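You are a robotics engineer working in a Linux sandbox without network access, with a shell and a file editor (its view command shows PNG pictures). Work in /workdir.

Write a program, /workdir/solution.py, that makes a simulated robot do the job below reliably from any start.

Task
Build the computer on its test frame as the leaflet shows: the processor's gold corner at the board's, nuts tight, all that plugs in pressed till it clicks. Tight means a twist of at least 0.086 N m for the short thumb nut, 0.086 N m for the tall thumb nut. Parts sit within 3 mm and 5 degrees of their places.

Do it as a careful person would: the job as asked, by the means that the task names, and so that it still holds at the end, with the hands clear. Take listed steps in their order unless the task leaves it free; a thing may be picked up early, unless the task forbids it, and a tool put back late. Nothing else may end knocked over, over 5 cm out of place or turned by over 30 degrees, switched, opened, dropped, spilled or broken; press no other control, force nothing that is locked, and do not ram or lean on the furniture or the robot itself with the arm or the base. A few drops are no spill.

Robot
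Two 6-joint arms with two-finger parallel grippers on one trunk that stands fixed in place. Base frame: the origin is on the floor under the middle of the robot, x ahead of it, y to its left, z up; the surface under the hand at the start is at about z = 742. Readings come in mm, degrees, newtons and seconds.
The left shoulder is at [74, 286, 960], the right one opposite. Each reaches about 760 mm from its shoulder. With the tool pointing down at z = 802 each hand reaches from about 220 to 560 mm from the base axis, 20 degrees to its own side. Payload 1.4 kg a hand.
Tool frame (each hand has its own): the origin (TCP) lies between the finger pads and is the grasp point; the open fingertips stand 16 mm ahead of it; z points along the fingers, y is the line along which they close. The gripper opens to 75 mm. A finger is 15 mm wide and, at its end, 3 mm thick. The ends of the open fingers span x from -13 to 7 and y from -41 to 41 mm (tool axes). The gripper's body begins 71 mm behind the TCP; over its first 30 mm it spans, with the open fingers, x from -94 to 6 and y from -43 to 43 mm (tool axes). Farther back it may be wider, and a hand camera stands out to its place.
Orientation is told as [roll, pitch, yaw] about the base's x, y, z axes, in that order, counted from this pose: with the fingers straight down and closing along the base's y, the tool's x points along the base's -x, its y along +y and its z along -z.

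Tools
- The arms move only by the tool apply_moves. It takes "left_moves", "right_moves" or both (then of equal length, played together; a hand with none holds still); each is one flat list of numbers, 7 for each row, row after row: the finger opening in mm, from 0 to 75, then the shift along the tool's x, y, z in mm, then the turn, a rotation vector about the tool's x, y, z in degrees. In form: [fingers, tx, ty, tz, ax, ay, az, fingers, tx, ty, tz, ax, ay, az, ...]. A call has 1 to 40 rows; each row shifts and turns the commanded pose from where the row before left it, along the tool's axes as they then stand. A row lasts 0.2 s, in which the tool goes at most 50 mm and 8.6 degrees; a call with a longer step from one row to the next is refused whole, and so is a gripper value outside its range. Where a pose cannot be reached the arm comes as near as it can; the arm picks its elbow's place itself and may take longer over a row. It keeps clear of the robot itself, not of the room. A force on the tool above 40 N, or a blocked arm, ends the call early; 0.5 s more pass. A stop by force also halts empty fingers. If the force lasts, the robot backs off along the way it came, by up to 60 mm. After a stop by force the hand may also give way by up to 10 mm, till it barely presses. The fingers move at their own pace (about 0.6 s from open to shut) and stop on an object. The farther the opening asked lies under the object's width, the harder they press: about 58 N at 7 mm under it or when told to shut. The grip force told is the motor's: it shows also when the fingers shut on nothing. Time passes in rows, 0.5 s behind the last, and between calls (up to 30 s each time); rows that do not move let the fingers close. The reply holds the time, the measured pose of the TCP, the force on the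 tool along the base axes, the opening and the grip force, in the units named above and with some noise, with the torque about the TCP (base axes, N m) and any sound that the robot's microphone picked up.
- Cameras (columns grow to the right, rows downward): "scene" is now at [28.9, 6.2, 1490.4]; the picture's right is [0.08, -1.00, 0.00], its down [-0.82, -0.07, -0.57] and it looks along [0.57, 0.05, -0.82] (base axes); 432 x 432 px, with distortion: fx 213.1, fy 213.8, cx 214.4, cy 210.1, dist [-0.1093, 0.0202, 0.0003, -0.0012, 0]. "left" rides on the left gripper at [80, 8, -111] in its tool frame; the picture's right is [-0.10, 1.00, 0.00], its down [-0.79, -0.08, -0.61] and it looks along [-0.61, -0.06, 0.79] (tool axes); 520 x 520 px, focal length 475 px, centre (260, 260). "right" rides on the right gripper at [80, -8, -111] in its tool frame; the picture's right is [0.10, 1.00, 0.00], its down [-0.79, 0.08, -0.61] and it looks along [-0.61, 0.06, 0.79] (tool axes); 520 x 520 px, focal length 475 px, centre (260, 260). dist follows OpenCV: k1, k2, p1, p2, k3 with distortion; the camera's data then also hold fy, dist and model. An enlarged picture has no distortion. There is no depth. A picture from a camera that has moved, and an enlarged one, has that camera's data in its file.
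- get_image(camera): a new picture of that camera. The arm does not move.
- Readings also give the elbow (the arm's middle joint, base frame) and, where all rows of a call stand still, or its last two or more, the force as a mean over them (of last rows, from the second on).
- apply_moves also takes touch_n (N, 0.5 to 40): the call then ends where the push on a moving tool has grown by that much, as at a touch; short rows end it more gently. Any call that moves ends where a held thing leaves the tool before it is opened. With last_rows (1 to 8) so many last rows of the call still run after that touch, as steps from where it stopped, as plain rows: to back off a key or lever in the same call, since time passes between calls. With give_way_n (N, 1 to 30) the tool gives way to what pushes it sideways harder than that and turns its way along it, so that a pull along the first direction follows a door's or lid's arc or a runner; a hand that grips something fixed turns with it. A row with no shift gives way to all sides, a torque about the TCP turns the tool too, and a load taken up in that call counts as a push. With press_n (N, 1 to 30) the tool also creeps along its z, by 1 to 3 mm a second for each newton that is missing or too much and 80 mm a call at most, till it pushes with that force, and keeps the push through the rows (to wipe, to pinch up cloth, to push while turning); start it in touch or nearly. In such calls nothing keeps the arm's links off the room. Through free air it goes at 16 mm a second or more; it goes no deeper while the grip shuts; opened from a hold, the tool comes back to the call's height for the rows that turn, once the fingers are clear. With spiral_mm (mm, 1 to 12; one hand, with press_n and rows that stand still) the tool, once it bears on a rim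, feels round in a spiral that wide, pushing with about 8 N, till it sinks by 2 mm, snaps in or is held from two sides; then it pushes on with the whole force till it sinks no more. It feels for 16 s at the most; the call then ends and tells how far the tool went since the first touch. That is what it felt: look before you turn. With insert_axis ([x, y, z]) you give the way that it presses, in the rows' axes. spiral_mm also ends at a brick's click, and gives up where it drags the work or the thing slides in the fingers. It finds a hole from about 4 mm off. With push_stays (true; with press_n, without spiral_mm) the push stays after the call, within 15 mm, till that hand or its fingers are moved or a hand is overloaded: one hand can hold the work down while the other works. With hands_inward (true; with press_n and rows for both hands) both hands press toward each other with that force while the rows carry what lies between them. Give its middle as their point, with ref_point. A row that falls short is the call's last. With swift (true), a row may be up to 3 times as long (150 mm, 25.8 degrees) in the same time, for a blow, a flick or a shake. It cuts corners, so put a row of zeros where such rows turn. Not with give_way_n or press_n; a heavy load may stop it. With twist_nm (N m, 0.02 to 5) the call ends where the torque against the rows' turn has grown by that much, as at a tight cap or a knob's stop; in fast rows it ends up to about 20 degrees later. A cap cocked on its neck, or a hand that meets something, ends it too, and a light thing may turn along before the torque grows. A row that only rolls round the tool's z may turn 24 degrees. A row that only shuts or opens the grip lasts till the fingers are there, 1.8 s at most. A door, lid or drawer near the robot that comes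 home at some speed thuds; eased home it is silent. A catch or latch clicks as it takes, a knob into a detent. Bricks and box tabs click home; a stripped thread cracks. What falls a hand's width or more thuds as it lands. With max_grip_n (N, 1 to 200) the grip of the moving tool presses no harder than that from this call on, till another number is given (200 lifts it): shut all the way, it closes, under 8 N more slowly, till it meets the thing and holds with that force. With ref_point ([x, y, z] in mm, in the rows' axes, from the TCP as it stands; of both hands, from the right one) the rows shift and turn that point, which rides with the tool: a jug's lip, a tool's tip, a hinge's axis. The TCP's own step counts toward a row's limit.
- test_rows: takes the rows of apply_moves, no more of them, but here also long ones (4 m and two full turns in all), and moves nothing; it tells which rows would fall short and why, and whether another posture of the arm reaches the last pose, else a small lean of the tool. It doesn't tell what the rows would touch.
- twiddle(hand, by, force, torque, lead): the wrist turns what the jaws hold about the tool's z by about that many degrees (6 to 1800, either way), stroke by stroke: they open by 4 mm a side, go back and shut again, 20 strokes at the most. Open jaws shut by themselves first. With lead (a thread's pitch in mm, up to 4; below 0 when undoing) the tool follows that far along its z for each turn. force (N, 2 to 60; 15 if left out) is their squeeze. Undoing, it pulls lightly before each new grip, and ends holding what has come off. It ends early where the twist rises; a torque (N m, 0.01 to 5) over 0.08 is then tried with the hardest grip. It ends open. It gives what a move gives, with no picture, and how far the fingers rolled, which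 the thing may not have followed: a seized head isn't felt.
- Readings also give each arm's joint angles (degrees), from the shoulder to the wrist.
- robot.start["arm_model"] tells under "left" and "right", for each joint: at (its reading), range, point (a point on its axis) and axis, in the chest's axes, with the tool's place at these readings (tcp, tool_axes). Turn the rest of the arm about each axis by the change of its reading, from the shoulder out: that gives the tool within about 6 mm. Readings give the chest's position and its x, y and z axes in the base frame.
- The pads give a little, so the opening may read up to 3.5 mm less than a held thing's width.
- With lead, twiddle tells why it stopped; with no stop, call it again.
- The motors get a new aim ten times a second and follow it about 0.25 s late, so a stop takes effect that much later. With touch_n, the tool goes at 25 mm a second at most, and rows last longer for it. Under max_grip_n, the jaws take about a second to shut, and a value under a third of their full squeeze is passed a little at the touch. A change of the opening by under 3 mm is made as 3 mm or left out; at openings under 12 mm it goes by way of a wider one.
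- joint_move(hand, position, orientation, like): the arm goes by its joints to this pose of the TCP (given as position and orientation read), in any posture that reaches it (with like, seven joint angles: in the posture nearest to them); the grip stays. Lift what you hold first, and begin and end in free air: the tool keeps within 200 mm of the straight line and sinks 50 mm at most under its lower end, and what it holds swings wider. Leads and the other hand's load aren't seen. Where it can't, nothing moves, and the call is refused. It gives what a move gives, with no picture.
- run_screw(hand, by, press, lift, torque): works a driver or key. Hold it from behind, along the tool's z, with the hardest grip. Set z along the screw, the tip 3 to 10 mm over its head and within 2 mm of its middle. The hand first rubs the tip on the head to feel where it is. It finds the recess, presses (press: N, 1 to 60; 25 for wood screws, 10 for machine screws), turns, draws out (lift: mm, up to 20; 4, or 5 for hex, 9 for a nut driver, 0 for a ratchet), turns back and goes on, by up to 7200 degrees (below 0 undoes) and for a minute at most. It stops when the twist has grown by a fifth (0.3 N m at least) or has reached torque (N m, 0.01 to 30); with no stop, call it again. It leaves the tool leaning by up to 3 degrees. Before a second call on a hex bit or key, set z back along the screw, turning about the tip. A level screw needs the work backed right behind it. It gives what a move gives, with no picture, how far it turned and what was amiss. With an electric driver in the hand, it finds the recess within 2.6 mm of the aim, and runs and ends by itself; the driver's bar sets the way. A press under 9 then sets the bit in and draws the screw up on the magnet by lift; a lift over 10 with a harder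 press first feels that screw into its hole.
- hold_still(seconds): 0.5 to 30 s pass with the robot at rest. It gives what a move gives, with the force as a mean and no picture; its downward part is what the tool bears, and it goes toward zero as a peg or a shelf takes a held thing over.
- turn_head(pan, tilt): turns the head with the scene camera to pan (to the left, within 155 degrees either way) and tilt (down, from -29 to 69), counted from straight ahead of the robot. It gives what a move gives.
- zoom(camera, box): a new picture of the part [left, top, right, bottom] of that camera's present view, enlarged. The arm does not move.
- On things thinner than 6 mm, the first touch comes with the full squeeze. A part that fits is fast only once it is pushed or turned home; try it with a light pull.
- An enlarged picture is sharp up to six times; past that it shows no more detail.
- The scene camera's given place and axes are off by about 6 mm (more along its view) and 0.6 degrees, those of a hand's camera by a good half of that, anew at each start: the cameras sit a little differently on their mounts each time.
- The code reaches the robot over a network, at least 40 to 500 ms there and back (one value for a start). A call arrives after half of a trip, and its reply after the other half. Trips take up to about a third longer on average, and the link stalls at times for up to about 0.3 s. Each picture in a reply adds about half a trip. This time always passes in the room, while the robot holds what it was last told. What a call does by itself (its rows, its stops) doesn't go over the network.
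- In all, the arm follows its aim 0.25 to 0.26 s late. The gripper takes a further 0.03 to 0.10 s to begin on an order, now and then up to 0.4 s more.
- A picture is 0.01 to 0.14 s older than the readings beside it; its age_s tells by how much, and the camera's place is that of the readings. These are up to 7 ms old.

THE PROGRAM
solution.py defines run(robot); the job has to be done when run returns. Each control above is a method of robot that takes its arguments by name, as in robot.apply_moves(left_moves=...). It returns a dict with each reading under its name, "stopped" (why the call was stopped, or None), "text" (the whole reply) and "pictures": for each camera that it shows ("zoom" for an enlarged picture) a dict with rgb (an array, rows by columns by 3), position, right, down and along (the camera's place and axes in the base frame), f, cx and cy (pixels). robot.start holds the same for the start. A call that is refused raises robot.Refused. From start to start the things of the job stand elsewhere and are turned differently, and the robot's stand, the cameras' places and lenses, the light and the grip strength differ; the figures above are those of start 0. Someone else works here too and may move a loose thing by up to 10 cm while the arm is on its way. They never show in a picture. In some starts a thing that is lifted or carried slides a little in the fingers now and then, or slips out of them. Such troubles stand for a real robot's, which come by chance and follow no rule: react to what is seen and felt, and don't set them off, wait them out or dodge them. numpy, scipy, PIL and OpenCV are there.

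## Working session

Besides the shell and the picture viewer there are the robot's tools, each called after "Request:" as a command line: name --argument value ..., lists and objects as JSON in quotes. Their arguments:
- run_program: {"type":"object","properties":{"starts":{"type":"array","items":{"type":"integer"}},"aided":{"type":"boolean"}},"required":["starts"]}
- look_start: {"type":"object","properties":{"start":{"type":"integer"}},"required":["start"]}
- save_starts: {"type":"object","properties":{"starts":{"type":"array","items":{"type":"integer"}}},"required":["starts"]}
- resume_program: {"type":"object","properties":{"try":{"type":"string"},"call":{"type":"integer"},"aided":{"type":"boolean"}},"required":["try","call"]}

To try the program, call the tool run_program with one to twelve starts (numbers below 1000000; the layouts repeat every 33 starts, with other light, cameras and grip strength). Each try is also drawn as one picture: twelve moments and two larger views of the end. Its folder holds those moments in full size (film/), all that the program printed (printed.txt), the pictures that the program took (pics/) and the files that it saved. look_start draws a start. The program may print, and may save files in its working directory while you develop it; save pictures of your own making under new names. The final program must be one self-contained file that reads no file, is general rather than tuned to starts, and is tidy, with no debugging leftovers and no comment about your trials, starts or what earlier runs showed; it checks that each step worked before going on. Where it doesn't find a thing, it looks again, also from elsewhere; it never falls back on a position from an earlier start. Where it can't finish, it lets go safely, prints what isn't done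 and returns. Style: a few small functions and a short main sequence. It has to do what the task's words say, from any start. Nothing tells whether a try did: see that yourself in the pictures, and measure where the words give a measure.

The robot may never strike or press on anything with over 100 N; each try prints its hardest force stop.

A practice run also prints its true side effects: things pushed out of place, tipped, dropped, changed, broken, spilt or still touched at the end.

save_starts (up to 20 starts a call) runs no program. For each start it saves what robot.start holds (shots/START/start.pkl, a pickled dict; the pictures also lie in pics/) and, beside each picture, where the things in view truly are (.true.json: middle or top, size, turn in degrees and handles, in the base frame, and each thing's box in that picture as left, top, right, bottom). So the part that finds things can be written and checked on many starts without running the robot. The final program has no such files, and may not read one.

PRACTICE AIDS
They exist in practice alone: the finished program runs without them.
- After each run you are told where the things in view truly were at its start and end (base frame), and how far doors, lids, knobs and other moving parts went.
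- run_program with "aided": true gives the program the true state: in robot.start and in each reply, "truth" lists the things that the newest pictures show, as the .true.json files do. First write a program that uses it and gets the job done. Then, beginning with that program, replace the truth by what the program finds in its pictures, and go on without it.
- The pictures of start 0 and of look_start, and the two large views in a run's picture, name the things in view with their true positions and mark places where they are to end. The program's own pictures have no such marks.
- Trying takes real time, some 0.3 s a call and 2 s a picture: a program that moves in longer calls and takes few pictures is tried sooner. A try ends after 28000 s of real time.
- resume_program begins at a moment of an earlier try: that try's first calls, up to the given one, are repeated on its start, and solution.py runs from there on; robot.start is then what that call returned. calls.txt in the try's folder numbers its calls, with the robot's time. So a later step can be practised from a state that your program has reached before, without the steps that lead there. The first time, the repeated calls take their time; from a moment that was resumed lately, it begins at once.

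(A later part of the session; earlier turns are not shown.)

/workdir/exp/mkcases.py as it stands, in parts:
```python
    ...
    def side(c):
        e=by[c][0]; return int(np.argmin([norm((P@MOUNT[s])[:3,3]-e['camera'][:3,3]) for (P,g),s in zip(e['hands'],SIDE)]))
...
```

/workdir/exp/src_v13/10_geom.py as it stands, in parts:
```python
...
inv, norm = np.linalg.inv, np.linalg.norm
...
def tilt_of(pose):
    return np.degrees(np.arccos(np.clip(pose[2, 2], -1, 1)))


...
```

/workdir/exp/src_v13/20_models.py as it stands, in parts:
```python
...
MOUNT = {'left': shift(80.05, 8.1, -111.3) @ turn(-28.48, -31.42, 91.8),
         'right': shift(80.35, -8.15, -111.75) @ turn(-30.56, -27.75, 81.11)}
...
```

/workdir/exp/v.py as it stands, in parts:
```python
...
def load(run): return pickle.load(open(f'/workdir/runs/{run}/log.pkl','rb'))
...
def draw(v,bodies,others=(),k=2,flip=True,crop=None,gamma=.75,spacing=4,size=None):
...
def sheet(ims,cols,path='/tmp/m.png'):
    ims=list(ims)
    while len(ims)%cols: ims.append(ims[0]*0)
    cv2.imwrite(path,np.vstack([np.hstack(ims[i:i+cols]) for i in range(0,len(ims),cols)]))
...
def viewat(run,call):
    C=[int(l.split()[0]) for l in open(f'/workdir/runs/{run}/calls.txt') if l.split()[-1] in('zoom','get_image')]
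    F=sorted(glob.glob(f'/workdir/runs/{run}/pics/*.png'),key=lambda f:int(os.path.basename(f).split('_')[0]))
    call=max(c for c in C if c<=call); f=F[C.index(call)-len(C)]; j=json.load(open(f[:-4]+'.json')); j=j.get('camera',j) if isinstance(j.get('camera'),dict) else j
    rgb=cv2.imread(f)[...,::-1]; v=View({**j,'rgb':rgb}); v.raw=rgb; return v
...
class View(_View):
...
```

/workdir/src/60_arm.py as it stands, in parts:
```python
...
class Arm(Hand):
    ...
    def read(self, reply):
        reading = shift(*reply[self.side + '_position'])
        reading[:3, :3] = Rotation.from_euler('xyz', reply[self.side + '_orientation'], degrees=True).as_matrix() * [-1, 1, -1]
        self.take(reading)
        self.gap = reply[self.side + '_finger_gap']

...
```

```bash
cd /workdir; ls runs/039_start26 runs/039_start26/film; ls runs/039_start26/pics | tail -20; tail -n 70 runs/039_start26/calls.txt | tr '\n' ';'; cat exp/show.py; cat exp/v.py
```

```text
runs/039_start26:
calls.txt
film
film.png
pics
printed.txt
solution.py

runs/039_start26/film:
00_0s.png
01_10s.png
02_58s.png
03_79s.png
04_102s.png
05_127s.png
06_153s.png
07_184s.png
08_221s.png
09_246s.png
10_289s.png
11_317s.png
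082_left.json
082_left.png
083_zoom.json
083_zoom.png
085_zoom.json
085_zoom.png
087_zoom.json
087_zoom.png
095_left.json
095_left.png
096_zoom.json
096_zoom.png
106_left.json
106_left.png
108_left.json
108_left.png
113_right.json
113_right.png
115_right.json
115_right.png
90 219.3 s get_image;91 220.7 s apply_moves;92 221.9 s apply_moves;93 230.2 s apply_moves;94 230.4 s get_image;95 231.8 s apply_moves;96 232.0 s get_image;97 233.3 s apply_moves;98 234.6 s apply_moves;99 235.7 s apply_moves;100 237.2 s apply_moves;101 238.8 s apply_moves;102 240.3 s apply_moves;103 241.8 s apply_moves;104 243.3 s apply_moves;105 244.7 s apply_moves;106 246.4 s apply_moves;107 247.9 s apply_moves;108 249.0 s apply_moves;109 250.5 s apply_moves;110 252.4 s apply_moves;111 253.7 s apply_moves;112 254.6 s apply_moves;113 255.4 s apply_moves;114 256.3 s apply_moves;115 257.2 s apply_moves;116 258.1 s apply_moves;117 258.9 s apply_moves;118 259.8 s apply_moves;119 260.7 s apply_moves;120 261.6 s apply_moves;121 262.4 s apply_moves;122 263.3 s apply_moves;123 264.2 s apply_moves;124 265.1 s apply_moves;125 266.1 s apply_moves;126 267.4 s apply_moves;127 268.3 s apply_moves;128 269.2 s apply_moves;129 270.4 s apply_moves;130 271.7 s apply_moves;131 273.0 s apply_moves;132 274.3 s apply_moves;133 275.1 s apply_moves;134 276.0 s apply_moves;135 277.3 s apply_moves;136 278.6 s apply_moves;137 279.8 s apply_moves;138 281.1 s apply_moves;139 282.0 s apply_moves;140 282.9 s apply_moves;141 284.1 s apply_moves;142 285.4 s apply_moves;143 286.7 s apply_moves;144 288.0 s apply_moves;145 288.9 s apply_moves;146 289.8 s apply_moves;147 291.0 s apply_moves;148 292.3 s apply_moves;149 293.6 s apply_moves;150 294.9 s apply_moves;151 295.8 s apply_moves;152 296.7 s apply_moves;153 297.9 s apply_moves;154 299.2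 s apply_moves;155 300.6 s apply_moves;156 301.9 s apply_moves;157 307.6 s apply_moves;158 316.5 s apply_moves;159 317.4 s apply_moves;# show.py run cols size call[n] ...   (n = no marks)
exec(open('/workdir/exp/v.py').read())
run,cols,size=sys.argv[1],int(sys.argv[2]),int(sys.argv[3])
if os.path.exists('/tmp/m.png'): os.remove('/tmp/m.png')
def one(c):
    r=run
    if ':' in c: r,c=c.split(':')
    return shot(r,int(c.rstrip('n')),size=size,marks=not c.endswith('n'))
sheet([one(c) for c in sys.argv[4:]],cols)
# offline helpers on top of the src files
import sys,pickle,glob,time,json,os
sys.path.insert(0,'/workdir/exp')
for _f in sorted(glob.glob('/workdir/src/[1-8]*.py')): exec(compile(open(_f).read(),_f,'exec'))
np.set_printoptions(precision=2,suppress=True,linewidth=200)
def load(run): return pickle.load(open(f'/workdir/runs/{run}/log.pkl','rb'))
def start(s): return pickle.load(open(f'/workdir/shots/{s}/start.pkl','rb'))
def pose_rpy(p,o):
    M=shift(*p); M[:3,:3]=Rotation.from_euler('xyz',o,degrees=True).as_matrix()@np.diag([-1.,1,-1]); return M
def logviews(run):
    out=[]
    for i,e in enumerate(load(run)):
        if e['name'] in('get_image','zoom') and e['args']['camera']!='scene':
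            v=View(list(e['r']['pictures'].values())[0]); v.side=e['args']['camera']; s=e['state']; v.raw=list(e['r']['pictures'].values())[0]['rgb']
            v.gap=s[v.side+'_finger_gap']; v.q=np.array(s[v.side+'_joint angles'])[[0,1,3,4,5,6]]; v.i=i; v.zoomed=e['name']=='zoom'; v.run=run
            v.key=(run,out[-1].key[1] if v.zoomed else i); out.append(v)
    return out
def synth(v,scene,step=1):
    u=np.stack(np.meshgrid(np.arange(0,v.size[0],step),np.arange(0,v.size[1],step)),-1).astype(float)
    return cast(v,scene,u.reshape(-1,2))[2].reshape(u.shape[0],-1,3).clip(0,255).astype(np.uint8)
def draw(v,bodies,others=(),k=2,flip=True,crop=None,gamma=.75,spacing=4,size=None):
    im=getattr(v,'raw',v.rgb); im=(255*(np.float32(im)/255)**gamma).astype(np.uint8)[...,::-1]
    p=v.project(outline(v,bodies,others,spacing)[0])[0] if bodies else np.zeros((0,2))
    x0,y0,w=0,0,int(v.size[0])
    if crop is not None:
        c,w=crop; x0,y0=[int(np.clip(a-w/2,0,n-w)) for a,n in zip(c,v.size)]
    if size: k=size/w
    im=np.ascontiguousarray(im[y0:y0+w,x0:x0+w]); im=cv2.resize(im,(int(round(im.shape[1]*k)),int(round(im.shape[0]*k))),interpolation=cv2.INTER_CUBIC)
    for q in (p-[x0,y0]+.5)*k-.5: cv2.circle(im,tuple(int(a*16) for a in q),12,(255,0,255),-1,cv2.LINE_AA,4)
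    return np.ascontiguousarray(im[::-1,::-1]) if flip else im
def sheet(ims,cols,path='/tmp/m.png'):
    ims=list(ims)
    while len(ims)%cols: ims.append(ims[0]*0)
    cv2.imwrite(path,np.vstack([np.hstack(ims[i:i+cols]) for i in range(0,len(ims),cols)]))
class Light:
    def __init__(s,points,colour): s.points=np.array(points,float); s.colour=colour
    def moved(s,pose): return Light(apply(pose,s.points),s.colour)
def light(build,*a):
    global Solid
    keep,Solid=Solid,Light
    try: return build(*a)
    finally: Solid=keep
def adjust(build,P,sig,views,bodies_of,group_of,group_pose,group_sig,reaches=(6,4,3,3),others_of=lambda v:[],spacing=5):
    """build(P)->dict name->solids; bodies_of(v)->[(name,pose)] in the group frame; v.pose = group_pose[g] @ v.base"""
    names=[k for k in P if sig(k)>0]; P0=dict(P); P=dict(P); G=sorted(set(map(group_of,views))); n=len(names); tot={g:np.zeros(6) for g in G}
    for reach in reaches:
        M=build(P); pts={k:np.concatenate([s.points for s in m]) for k,m in M.items()}
        D={k:np.zeros(p.shape+(n,)) for k,p in pts.items()}; E={}
        for j,nm in enumerate(names):
            for k,m in light(build,{**P,nm:P[nm]+.01}).items(): D[k][...,j]=(np.concatenate([s.points for s in m])-pts[k])/.01
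        for k,m in M.items(): E[k]=np.concatenate([s.edges+o for s,o in zip(m,np.cumsum([0]+[len(s.points) for s in m]))])
        data=[]
        for v in views:
            g=group_of(v); v.pose=group_pose[g]@v.base; bl=bodies_of(v)
            for bi,(k,pose) in enumerate(bl):
                p,nr,col,kn,_=outline(v,[(M[k],pose)],[(M[a],b) for j,(a,b) in enumerate(bl) if j!=bi]+others_of(v),spacing)
                if len(p)<3: continue
                l=apply(inv(pose),p); A,B=pts[k][E[k][:,0]],pts[k][E[k][:,1]]; d=B-A
                t=(((l[:,None]-A)*d).sum(2)/(d*d).sum(1)).clip(0,1); e=norm(A+t[...,None]*d-l[:,None],axis=2).argmin(1); t=t[np.arange(len(e)),e][:,None,None]
                dp=(1-t)*D[k][E[k][e,0]]+t*D[k][E[k][e,1]]
                s=slopes(v,p,nr,v.pose[:3,3]); off,q=edge_evidence(v,v.project(p)[0],nr,col,kn,reach)
                data.append((G.index(g),np.c_[np.einsum('ni,nij->nj',s[:,:3]@pose[:3,:3],dp),-s],off,q))
        x=np.zeros(n+6*len(G)); pr=np.r_[[1/sig(k)**2 for k in names],np.tile(1/np.square(group_sig),len(G))]; x0=np.r_[[P[k]-P0[k] for k in names],np.concatenate([tot[g] for g in G])]
        for width in np.geomspace(reach*.6,1,5):
            H=np.diag(pr); b=-pr*x0; sup=[]
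            for gi,J,off,q in data:
                ix=np.r_[:n,n+6*gi:n+6*gi+6]; w=q/(1+((off-(J@x[ix])[:,None])/width)**2)**2; be=w.argmax(1); r=np.arange(len(be)); w=w[r,be]
                W=J.T*w/(width**2*max(2,len(w)/80)); H[np.ix_(ix,ix)]+=W@J; b[ix]+=W@off[r,be]; sup.append(w)
            x=np.linalg.solve(H,b)
        for j,k in enumerate(names): P[k]+=x[j]
        done=set()
        for v in views:
            g=group_of(v)
            if g in done: continue
            done.add(g); i=G.index(g); s=x[n+6*i:n+6*i+6]; group_pose[g]=about(v.pose[:3,3],s)@group_pose[g]; tot[g]+=s
        print('support %.3f'%np.concatenate(sup).mean(),end=' ')
    for v in views: v.pose=group_pose[group_of(v)]@v.base
    sd=np.sqrt(np.diag(inv(H))[:n]); print('\n'+' '.join('%s=%.2f(%.2f)'%(k,P[k],s) for k,s in zip(names,sd)))
    return P,tot
def rectify(views,M,xr,yr,s,grid=20,z=0):
    Xg,Yg=np.meshgrid(np.arange(xr[0],xr[1],1/s),np.arange(yr[1],yr[0],-1/s)); P=apply(M,np.stack([Xg,Yg,Xg*0+z],-1)); st=[]
    for v in views:
        u,d=v.project(P); m=v.shows(u)&(d>30)&(d<450)
        if hasattr(v,'hand'):
            k=cv2.dilate((synth(v,v.hand,4)[...,0]>0).astype(np.uint8),np.ones((7,7))); m&=read_at(k,u/4)==0
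        im=read_at(v.rgb,u); im[~m]=np.nan; st.append(im)
    import warnings; warnings.simplefilter('ignore'); can=np.nan_to_num(np.nanmedian(st,0)).astype(np.uint8)[...,::-1].copy()
    for x in np.arange(np.ceil(xr[0]/grid)*grid,xr[1],grid):
        cv2.putText(can,'%d'%x,(int((x-xr[0])*s)-10,12),0,.4,(0,0,255),1)
        for y in np.arange(np.ceil(yr[0]/grid)*grid,yr[1],grid): cv2.circle(can,(int(round((x-xr[0])*s)),int(round((yr[1]-y)*s))),1,(255,0,255),-1)
    for y in np.arange(np.ceil(yr[0]/grid)*grid,yr[1],grid): cv2.putText(can,'%d'%y,(0,int((yr[1]-y)*s)+4),0,.4,(0,0,255),1)
    return can
def plot(series,w=900,h=170,title=''):
    im=np.full((h,w,3),255,np.uint8); series=[np.asarray(s,float) for s in series]; lo,hi=min(s.min() for s in series),max(s.max() for s in series); n=max(map(len,series))
    for s,c in zip(series,[(200,0,0),(0,0,220),(0,150,0),(0,0,0),(200,0,200),(0,160,200)]):
        p=np.c_[40+np.arange(len(s))*(w-45)/max(n-1,1),h-8-(s-lo)/(hi-lo+1e-9)*(h-16)]; cv2.polylines(im,[np.int32(p*16)],False,c,1,cv2.LINE_AA,4)
    cv2.putText(im,'%.1f %s'%(hi,title),(0,14),0,.45,(0,0,0),1); cv2.putText(im,'%.1f'%lo,(0,h-4),0,.45,(0,0,0),1); im[-1]=150; return im
def seen(run): return pickle.load(open(f'/workdir/runs/{run}/seen.pkl','rb'))
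SHAPES={k.name:k.solids for k,_,_ in STEPS}|{'table':TABLE,'frame':FRAME,'left tray':LEFT_TRAY,'right tray':RIGHT_TRAY,'chest':CHEST}
def viewat(run,call):
    C=[int(l.split()[0]) for l in open(f'/workdir/runs/{run}/calls.txt') if l.split()[-1] in('zoom','get_image')]
    F=sorted(glob.glob(f'/workdir/runs/{run}/pics/*.png'),key=lambda f:int(os.path.basename(f).split('_')[0]))
    call=max(c for c in C if c<=call); f=F[C.index(call)-len(C)]; j=json.load(open(f[:-4]+'.json')); j=j.get('camera',j) if isinstance(j.get('camera'),dict) else j
    rgb=cv2.imread(f)[...,::-1]; v=View({**j,'rgb':rgb}); v.raw=rgb; return v
def shot(run,call,names=None,size=520,crop=None,marks=True):
    call=max(int(l.split()[0]) for l in open(f"/workdir/runs/{run}/calls.txt") if l.split()[-1] in("zoom","get_image") and int(l.split()[0])<=call); v=viewat(run,call); e=[e for e in seen(run)['seen'] if e['call']==call]
    if not e or not marks: return draw(v,[],size=size,crop=crop)
    e=e[-1]; v.pose=e['camera']; hands=[b for P,g in e['hands'] for b in gripper(P,g)]
    B=[(SHAPES[n],P) for n,P in e['poses'] if n not in('table','chest') and (names is None or n in names)]; O=[(SHAPES[n],P) for n,P in e['poses'] if names is not None and n not in names]
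    im=draw(v,B+(hands if names is None else []),O+(hands if names is not None else []),size=size,crop=crop,spacing=6); cv2.putText(im,str(call),(4,16),0,.55,(0,255,255),2); return im
_View=View
class _Cam:
    def __init__(s,p): s.p=p
    def pose(s): return s.p
class View(_View):
    def __init__(s,picture,camera=None):
        _View.__init__(s,picture,camera if hasattr(camera,'pose') else _Cam(camera))
        if s.pose is None: s.pose=s.told

Arm.force=0
```

View /workdir/runs/039_start26/film.png

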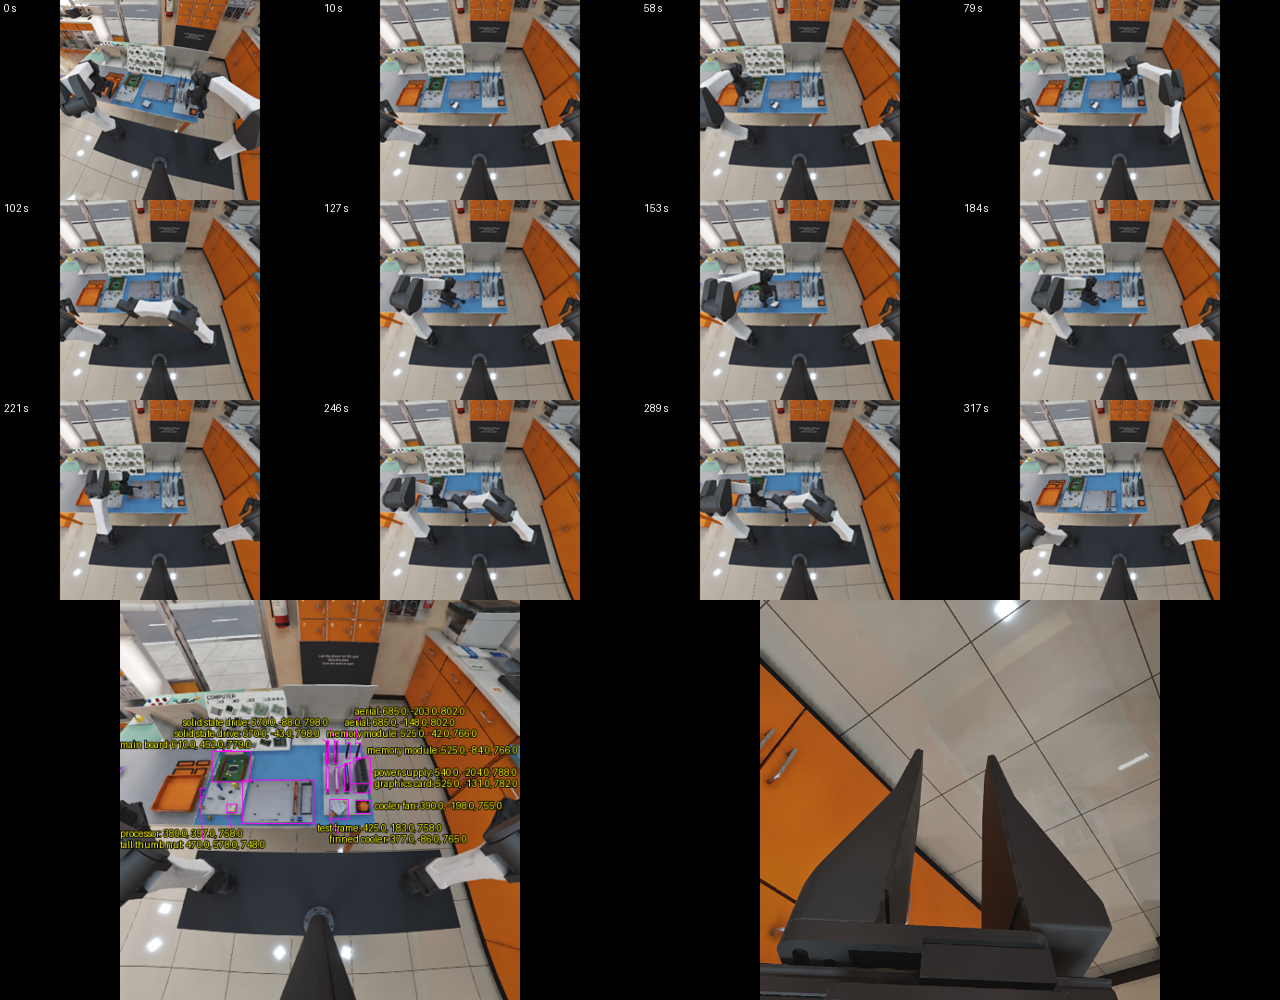

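```bash
cd /workdir; ls -ld --time-style=full-iso runs/039_* exp/final_v13.py | cut -c30-; for s in 20 26 31; do ls -l --time-style=full-iso runs/039_start$s/pics | sed -n '2p;$p' | cut -c30-; done; uptime; grep -h "out of reach" runs/03[1-8]_*/trace.txt | sed 's/.*g[0-9.]* //' | cut -c1-330 | sed 's/[0-9]\+/N/g' | sort | uniq -c | sort -rn | head -20
```

```text
52 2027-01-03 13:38:05.681866017 +0000 exp/final_v13.py
96 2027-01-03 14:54:06.758966608 +0000 runs/039_start20
96 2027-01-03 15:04:43.698989888 +0000 runs/039_start21
96 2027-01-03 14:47:27.286952008 +0000 runs/039_start22
96 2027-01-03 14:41:04.278938009 +0000 runs/039_start23
96 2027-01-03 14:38:59.766933459 +0000 runs/039_start24
96 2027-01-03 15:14:16.547010825 +0000 runs/039_start25
96 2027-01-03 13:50:08.266826315 +0000 runs/039_start26
96 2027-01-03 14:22:42.750897749 +0000 runs/039_start27
96 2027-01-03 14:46:35.306950108 +0000 runs/039_start28
96 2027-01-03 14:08:01.570865543 +0000 runs/039_start29
96 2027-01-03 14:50:58.418959725 +0000 runs/039_start30
96 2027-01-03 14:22:45.750897859 +0000 runs/039_start31
97 1970-01-01 00:00:00.000000000 +0000 000_left.json
04 1970-01-01 00:00:00.000000000 +0000 996_right.png
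96 1970-01-01 00:00:00.000000000 +0000 000_left.json
83 1970-01-01 00:00:00.000000000 +0000 115_right.png
95 1970-01-01 00:00:00.000000000 +0000 000_left.json
77 1970-01-01 00:00:00.000000000 +0000 947_zoom.png
 19:54:47 up  8:15,  0 users,  load average: 0.00, 0.00, 0.00
      9 N tN TROUBLE a pose was out of reach
      4 left hand out of reach, approached as far as the arm can: row N (row N: the arm would meet the robot's body; short by N.N mm and N.N degrees) left joints allow a turn about the tool's z of: [N.N, N.N]
      4 left hand out of reach, approached as far as the arm can: row N (row N: the arm would meet the robot's body; short by N.N mm and N.N degrees) left joints allow a turn about the tool's z of: [N.N, -N.N]
      2 left hand out of reach, approached as far as the arm can: row N (row N: the arm can't take that pose from this posture; short by N.N mm and N.N degrees) left joints allow a turn about the tool's z of: [N.N, -N.N]
      2 N tN FAILED N a pose was out of reach
      1 left hand out of reach, approached as far as the arm can: row N (row N: the arm would meet the other arm; short by N.N mm and N.N degrees) left joints allow a turn about the tool's z of: [N.N, -N.N]
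```

```bash
cd /workdir; python - <<'E'
import cv2,glob,numpy as np
ims=[]
for s in (21,27,29,31):
    im=cv2.imread(f'runs/039_start{s}/film.png')[600:1000,120:1160]; ims.append(np.hstack([im[:,:400],im[:,640:]]))
cv2.imwrite('/tmp/m.png',np.vstack([np.hstack(ims[:2]),np.hstack(ims[2:])]))
E
for s in 27 29; do echo $s; tail -n 130 runs/039_start$s/calls.txt | awk '{printf "%s:%d%s ", $1,$2,substr($4,1,1)}'; echo; done
```

```text
27
501:1005g 502:1013a 503:1013g 504:1014z 505:1014z 506:1016a 507:1016z 508:1017z 509:1019a 510:1021a 511:1021z 512:1021z 513:1024a 514:1026a 515:1028a 516:1029a 517:1030a 518:1038a 519:1043a 520:1044g 521:1044z 522:1045a 523:1045z 524:1047a 525:1047z 526:1048a 527:1049a 528:1050a 529:1057a 530:1057g 531:1066a 532:1066g 533:1066z 534:1067z 535:1069a 536:1069z 537:1070z 538:1072a 539:1073a 540:1074a 541:1076a 542:1077z 543:1077z 544:1079a 545:1080a 546:1102a 547:1103a 548:1125a 549:1127a 550:1135a 551:1142a 552:1142z 553:1143z 554:1143z 555:1143z 556:1143z 557:1143z 558:1144z 559:1144z 560:1144z 561:1145z 562:1150a 563:1150g 564:1156a 565:1157g 566:1161a 567:1161g 568:1178a 569:1201a 570:1224a 571:1229a 572:1229z 573:1229z 574:1229z 575:1230z 576:1230z 577:1230z 578:1230z 579:1230z 580:1231z 581:1231z 582:1238a 583:1239g 584:1246a 585:1246g 586:1252a 587:1252g 588:1269a 589:1289a 590:1304a 591:1320a 592:1336a 593:1340a 594:1341z 595:1341z 596:1341z 597:1341z 598:1341z 599:1342z 600:1342z 601:1342z 602:1342z 603:1343z 604:1348a 605:1349g 606:1354a 607:1355g 608:1359a 609:1359g 610:1375a 611:1389a 612:1405a 613:1409a 614:1409z 615:1410z 616:1410z 617:1410z 618:1411z 619:1411z 620:1411z 621:1411z 622:1412z 623:1412z 624:1419a 625:1419g 626:1427a 627:1427g 628:1433a 629:1433g 630:1449a 
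29
431:868z 432:868z 433:869z 434:869z 435:869z 436:869z 437:878a 438:878g 439:879a 440:879g 441:881a 442:881a 443:882a 444:884a 445:887a 446:891a 447:891a 448:893a 449:895a 450:896a 451:897a 452:898a 453:904a 454:904z 455:904z 456:905z 457:905z 458:905z 459:905z 460:906z 461:906z 462:906z 463:906z 464:906z 465:907z 466:915a 467:915g 468:916a 469:917g 470:918a 471:919a 472:920a 473:923a 474:923a 475:924a 476:926a 477:932a 478:932z 479:932z 480:932z 481:933z 482:933z 483:933z 484:933z 485:933z 486:934z 487:934z 488:934z 489:934z 490:943a 491:943g 492:949a 493:949g 494:955a 495:955g 496:961a 497:968a 498:968g 499:977a 500:977g 501:983a 502:983g 503:985a 504:991a 505:992g 506:993a 507:993g 508:994a 509:996a 510:999a 511:1003a 512:1004a 513:1007a 514:1011a 515:1012a 516:1016a 517:1020a 518:1020g 519:1021a 520:1024a 521:1025a 522:1026a 523:1027a 524:1033a 525:1033z 526:1033z 527:1033z 528:1034z 529:1034z 530:1034z 531:1034z 532:1034z 533:1035z 534:1035z 535:1035z 536:1035z 537:1044a 538:1044g 539:1045a 540:1046g 541:1047a 542:1048a 543:1049a 544:1051a 545:1052a 546:1053a 547:1054a 548:1060a 549:1061z 550:1061z 551:1061z 552:1061z 553:1061z 554:1062z 555:1062z 556:1062z 557:1062z 558:1062z 559:1063z 560:1063z 
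```

View /tmp/m.png

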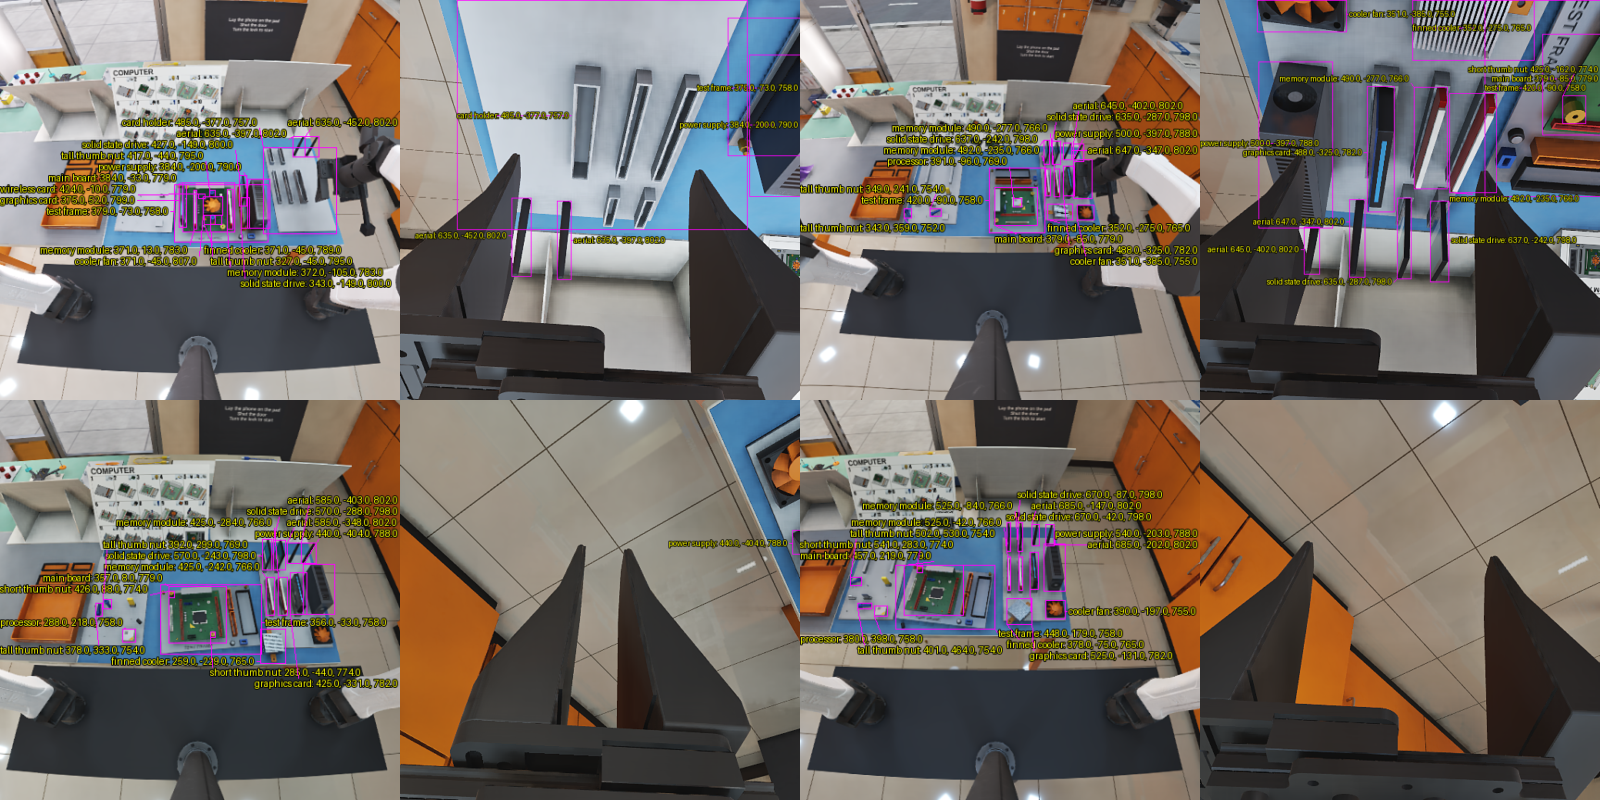

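```bash
cd /workdir; cat > exp/raw.py <<'E'
# raw.py run cols size call ... : plain pictures; prints the tool's read pose
exec(open('/workdir/exp/v.py').read())
run,cols,size=sys.argv[1],int(sys.argv[2]),int(sys.argv[3])
def one(c):
    r=run
    if ':' in c: r,c=c.split(':')
    im=draw(viewat(r,int(c)),[],size=size); cv2.putText(im,c,(4,16),0,.55,(0,255,255),2); return im
sheet([one(c) for c in sys.argv[4:]],cols)
E
cat > exp/lst.py <<'E'
# lst.py run from to : hand pictures with the read tool pose
exec(open('/workdir/exp/v.py').read())
run,a,b=sys.argv[1],int(sys.argv[2]),int(sys.argv[3]); out=[]
L=[l.split() for l in open(f'/workdir/runs/{run}/calls.txt')]; C=[l for l in L if l[-1] in('zoom','get_image')]
F=sorted(glob.glob(f'/workdir/runs/{run}/pics/*.json'),key=lambda f:int(os.path.basename(f).split('_')[0]))[-len(C):]
for l,f in zip(C,F):
    if a<=int(l[0])<=b and (len(sys.argv)>4 or l[-1]=='get_image'):
        j=json.load(open(f)); j=j.get('camera',j) if isinstance(j.get('camera'),dict) else j
        if j['position'][2]>1400: continue
        T=View({**j,'rgb':np.zeros((9,9,3))}).told; side=os.path.basename(f).split('_')[1][:-5]; P=T@inv(MOUNT[side if side!='zoom' else 'left'])
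        out.append('%s%s t%d %s/%d'%(l[0],side[0],float(l[1]),','.join('%.0f'%v for v in P[:3,3]),180-tilt_of(P)))
print(' | '.join(out))
E
python exp/lst.py 039_start21 1150 1541; echo; python exp/lst.py 039_start29 250 560; echo; python exp/lst.py 039_start31 200 480; python exp/raw.py 039_start27 4 400 521 523 525 533 534 536 537 542 543 039_start29:438 039_start29:440 039_start29:518
```

```text
1152r t2324 381,-202,846/4 | 1154l t2332 392,-7,941/34 | 1178r t2369 616,-292,891/28 | 1188r t2382 417,-156,872/28 | 1190l t2390 420,41,963/34 | 1209r t2421 616,-337,891/24 | 1220r t2436 333,-155,872/23 | 1222l t2446 387,32,962/34 | 1239l t2477 436,125,844/6 | 1249l t2493 279,-183,825/8 | 1251r t2500 282,-326,843/54 | 1299r t2613 287,-188,951/30 | 1301r t2620 232,10,935/17 | 1303r t2628 345,-363,947/27 | 1351r t2755 217,-80,938/20 | 1353r t2764 381,-232,928/20 | 1355r t2771 324,-372,932/20 | 1389r t2887 414,-4,994/30 | 1392r t2896 429,-5,989/36 | 1420l t2934 417,191,895/23 | 1422l t2939 448,36,902/23 | 1424l t2944 273,136,930/4 | 1428l t2967 253,148,784/20 | 1433l t2994 249,264,795/41 | 1440r t3034 271,53,827/23 | 1443r t3044 237,63,828/3 | 1449l t3079 236,21,901/23 | 1453l t3103 531,118,893/21 | 1457l t3124 415,250,933/4 | 1462r t3151 537,-76,907/29 | 1467l t3179 262,198,933/4 | 1472r t3206 398,-346,892/21 | 1474r t3212 296,-321,927/2 | 1476r t3218 253,-354,786/21 | 1479r t3226 258,-284,826/17 | 1484l t3255 523,254,897/22 | 1489r t3281 526,-261,896/19 | 1491r t3287 366,-454,893/21 | 1493r t3291 251,-443,927/2 | 1495r t3297 529,-397,893/18 | 1514r t3328 285,-193,951/30 | 1516r t3335 232,11,934/18 | 1518r t3343 347,-361,945/27 | 1536r t3376 218,-82,939/20 | 1538r t3386 380,-232,929/19 | 1540r t3392 325,-371,931/20

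298l t580 353,-40,1000/19 | 300l t588 308,150,910/34 | 302l t593 301,226,951/32 | 305r t605 354,-23,999/19 | 307r t615 361,-248,869/38 | 309r t621 296,-387,947/30 | 313l t650 337,153,803/11 | 344r t697 290,-41,823/44 | 346l t706 361,93,843/42 | 368r t737 277,-25,827/4 | 370r t738 278,-24,815/4 | 382r t766 279,-24,798/4 | 395r t801 278,-24,798/4 | 409r t837 278,-24,798/4 | 438r t878 268,-30,816/2 | 440r t879 279,-23,814/4 | 467r t915 275,-32,821/2 | 469r t917 279,-23,816/4 | 491l t943 357,-40,1001/20 | 493l t949 227,98,908/34 | 495l t955 316,255,966/37 | 498r t968 357,-29,989/20 | 500r t977 303,-241,875/39 | 502r t983 348,-326,974/3 | 505r t992 277,-30,827/3 | 507r t993 279,-23,814/4 | 518r t1020 279,-24,799/3 | 538r t1044 274,-32,819/3 | 540r t1046 277,-23,816/4

208l t427 530,288,821/57 | 210r t437 377,128,876/44 | 226l t467 541,279,831/13 | 228l t469 541,277,813/12 | 243l t503 544,278,797/12 | 258l t543 542,279,796/13 | 277l t587 544,277,797/13 | 290l t610 308,455,818/2 | 293l t616 339,463,803/27 | 297l t628 317,464,805/1 | 324l t655 305,458,814/2 | 327l t662 331,440,807/19 | 356r t703 344,-46,822/1 | 359r t712 318,-26,822/20 | 363l t726 293,492,931/2 | 365l t730 297,314,933/2 | 367l t736 407,546,894/21 | 369l t741 422,405,898/22 | 371l t747 294,138,935/2 | 373l t753 420,226,898/21 | 375l t761 620,454,927/38 | 377l t771 614,409,911/32 | 379l t780 290,-35,933/3 | 381l t789 612,233,914/32 | 383l t795 421,51,900/22 | 385l t802 605,11,926/38 | 387l t809 246,-122,904/21 | 389l t815 365,-165,844/33 | 392l t824 387,-150,841/38 | 397r t844 404,-147,894/19 | 399r t851 591,-158,909/30 | 440l t898 331,-60,833/3 | 443l t906 333,-27,828/22 | 446l t917 265,-116,918/33 | 449r t932 407,-142,893/19 | 452l t945 328,50,934/3 | 454l t950 408,23,896/21 | 457r t966 609,-148,920/36 | 460l t980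 311,110,937/3 | 462l t990 634,59,922/37 | 464l t997 411,191,898/22 | 466l t1004 609,195,921/36 | 468l t1012 315,283,936/3 | 470l t1017 468,220,894/19 | 472l t1023 611,261,913/32 | 474l t1029 315,459,934/2 | 476l t1034 469,399,896/21 | 478l t1040 612,435,916/32
```

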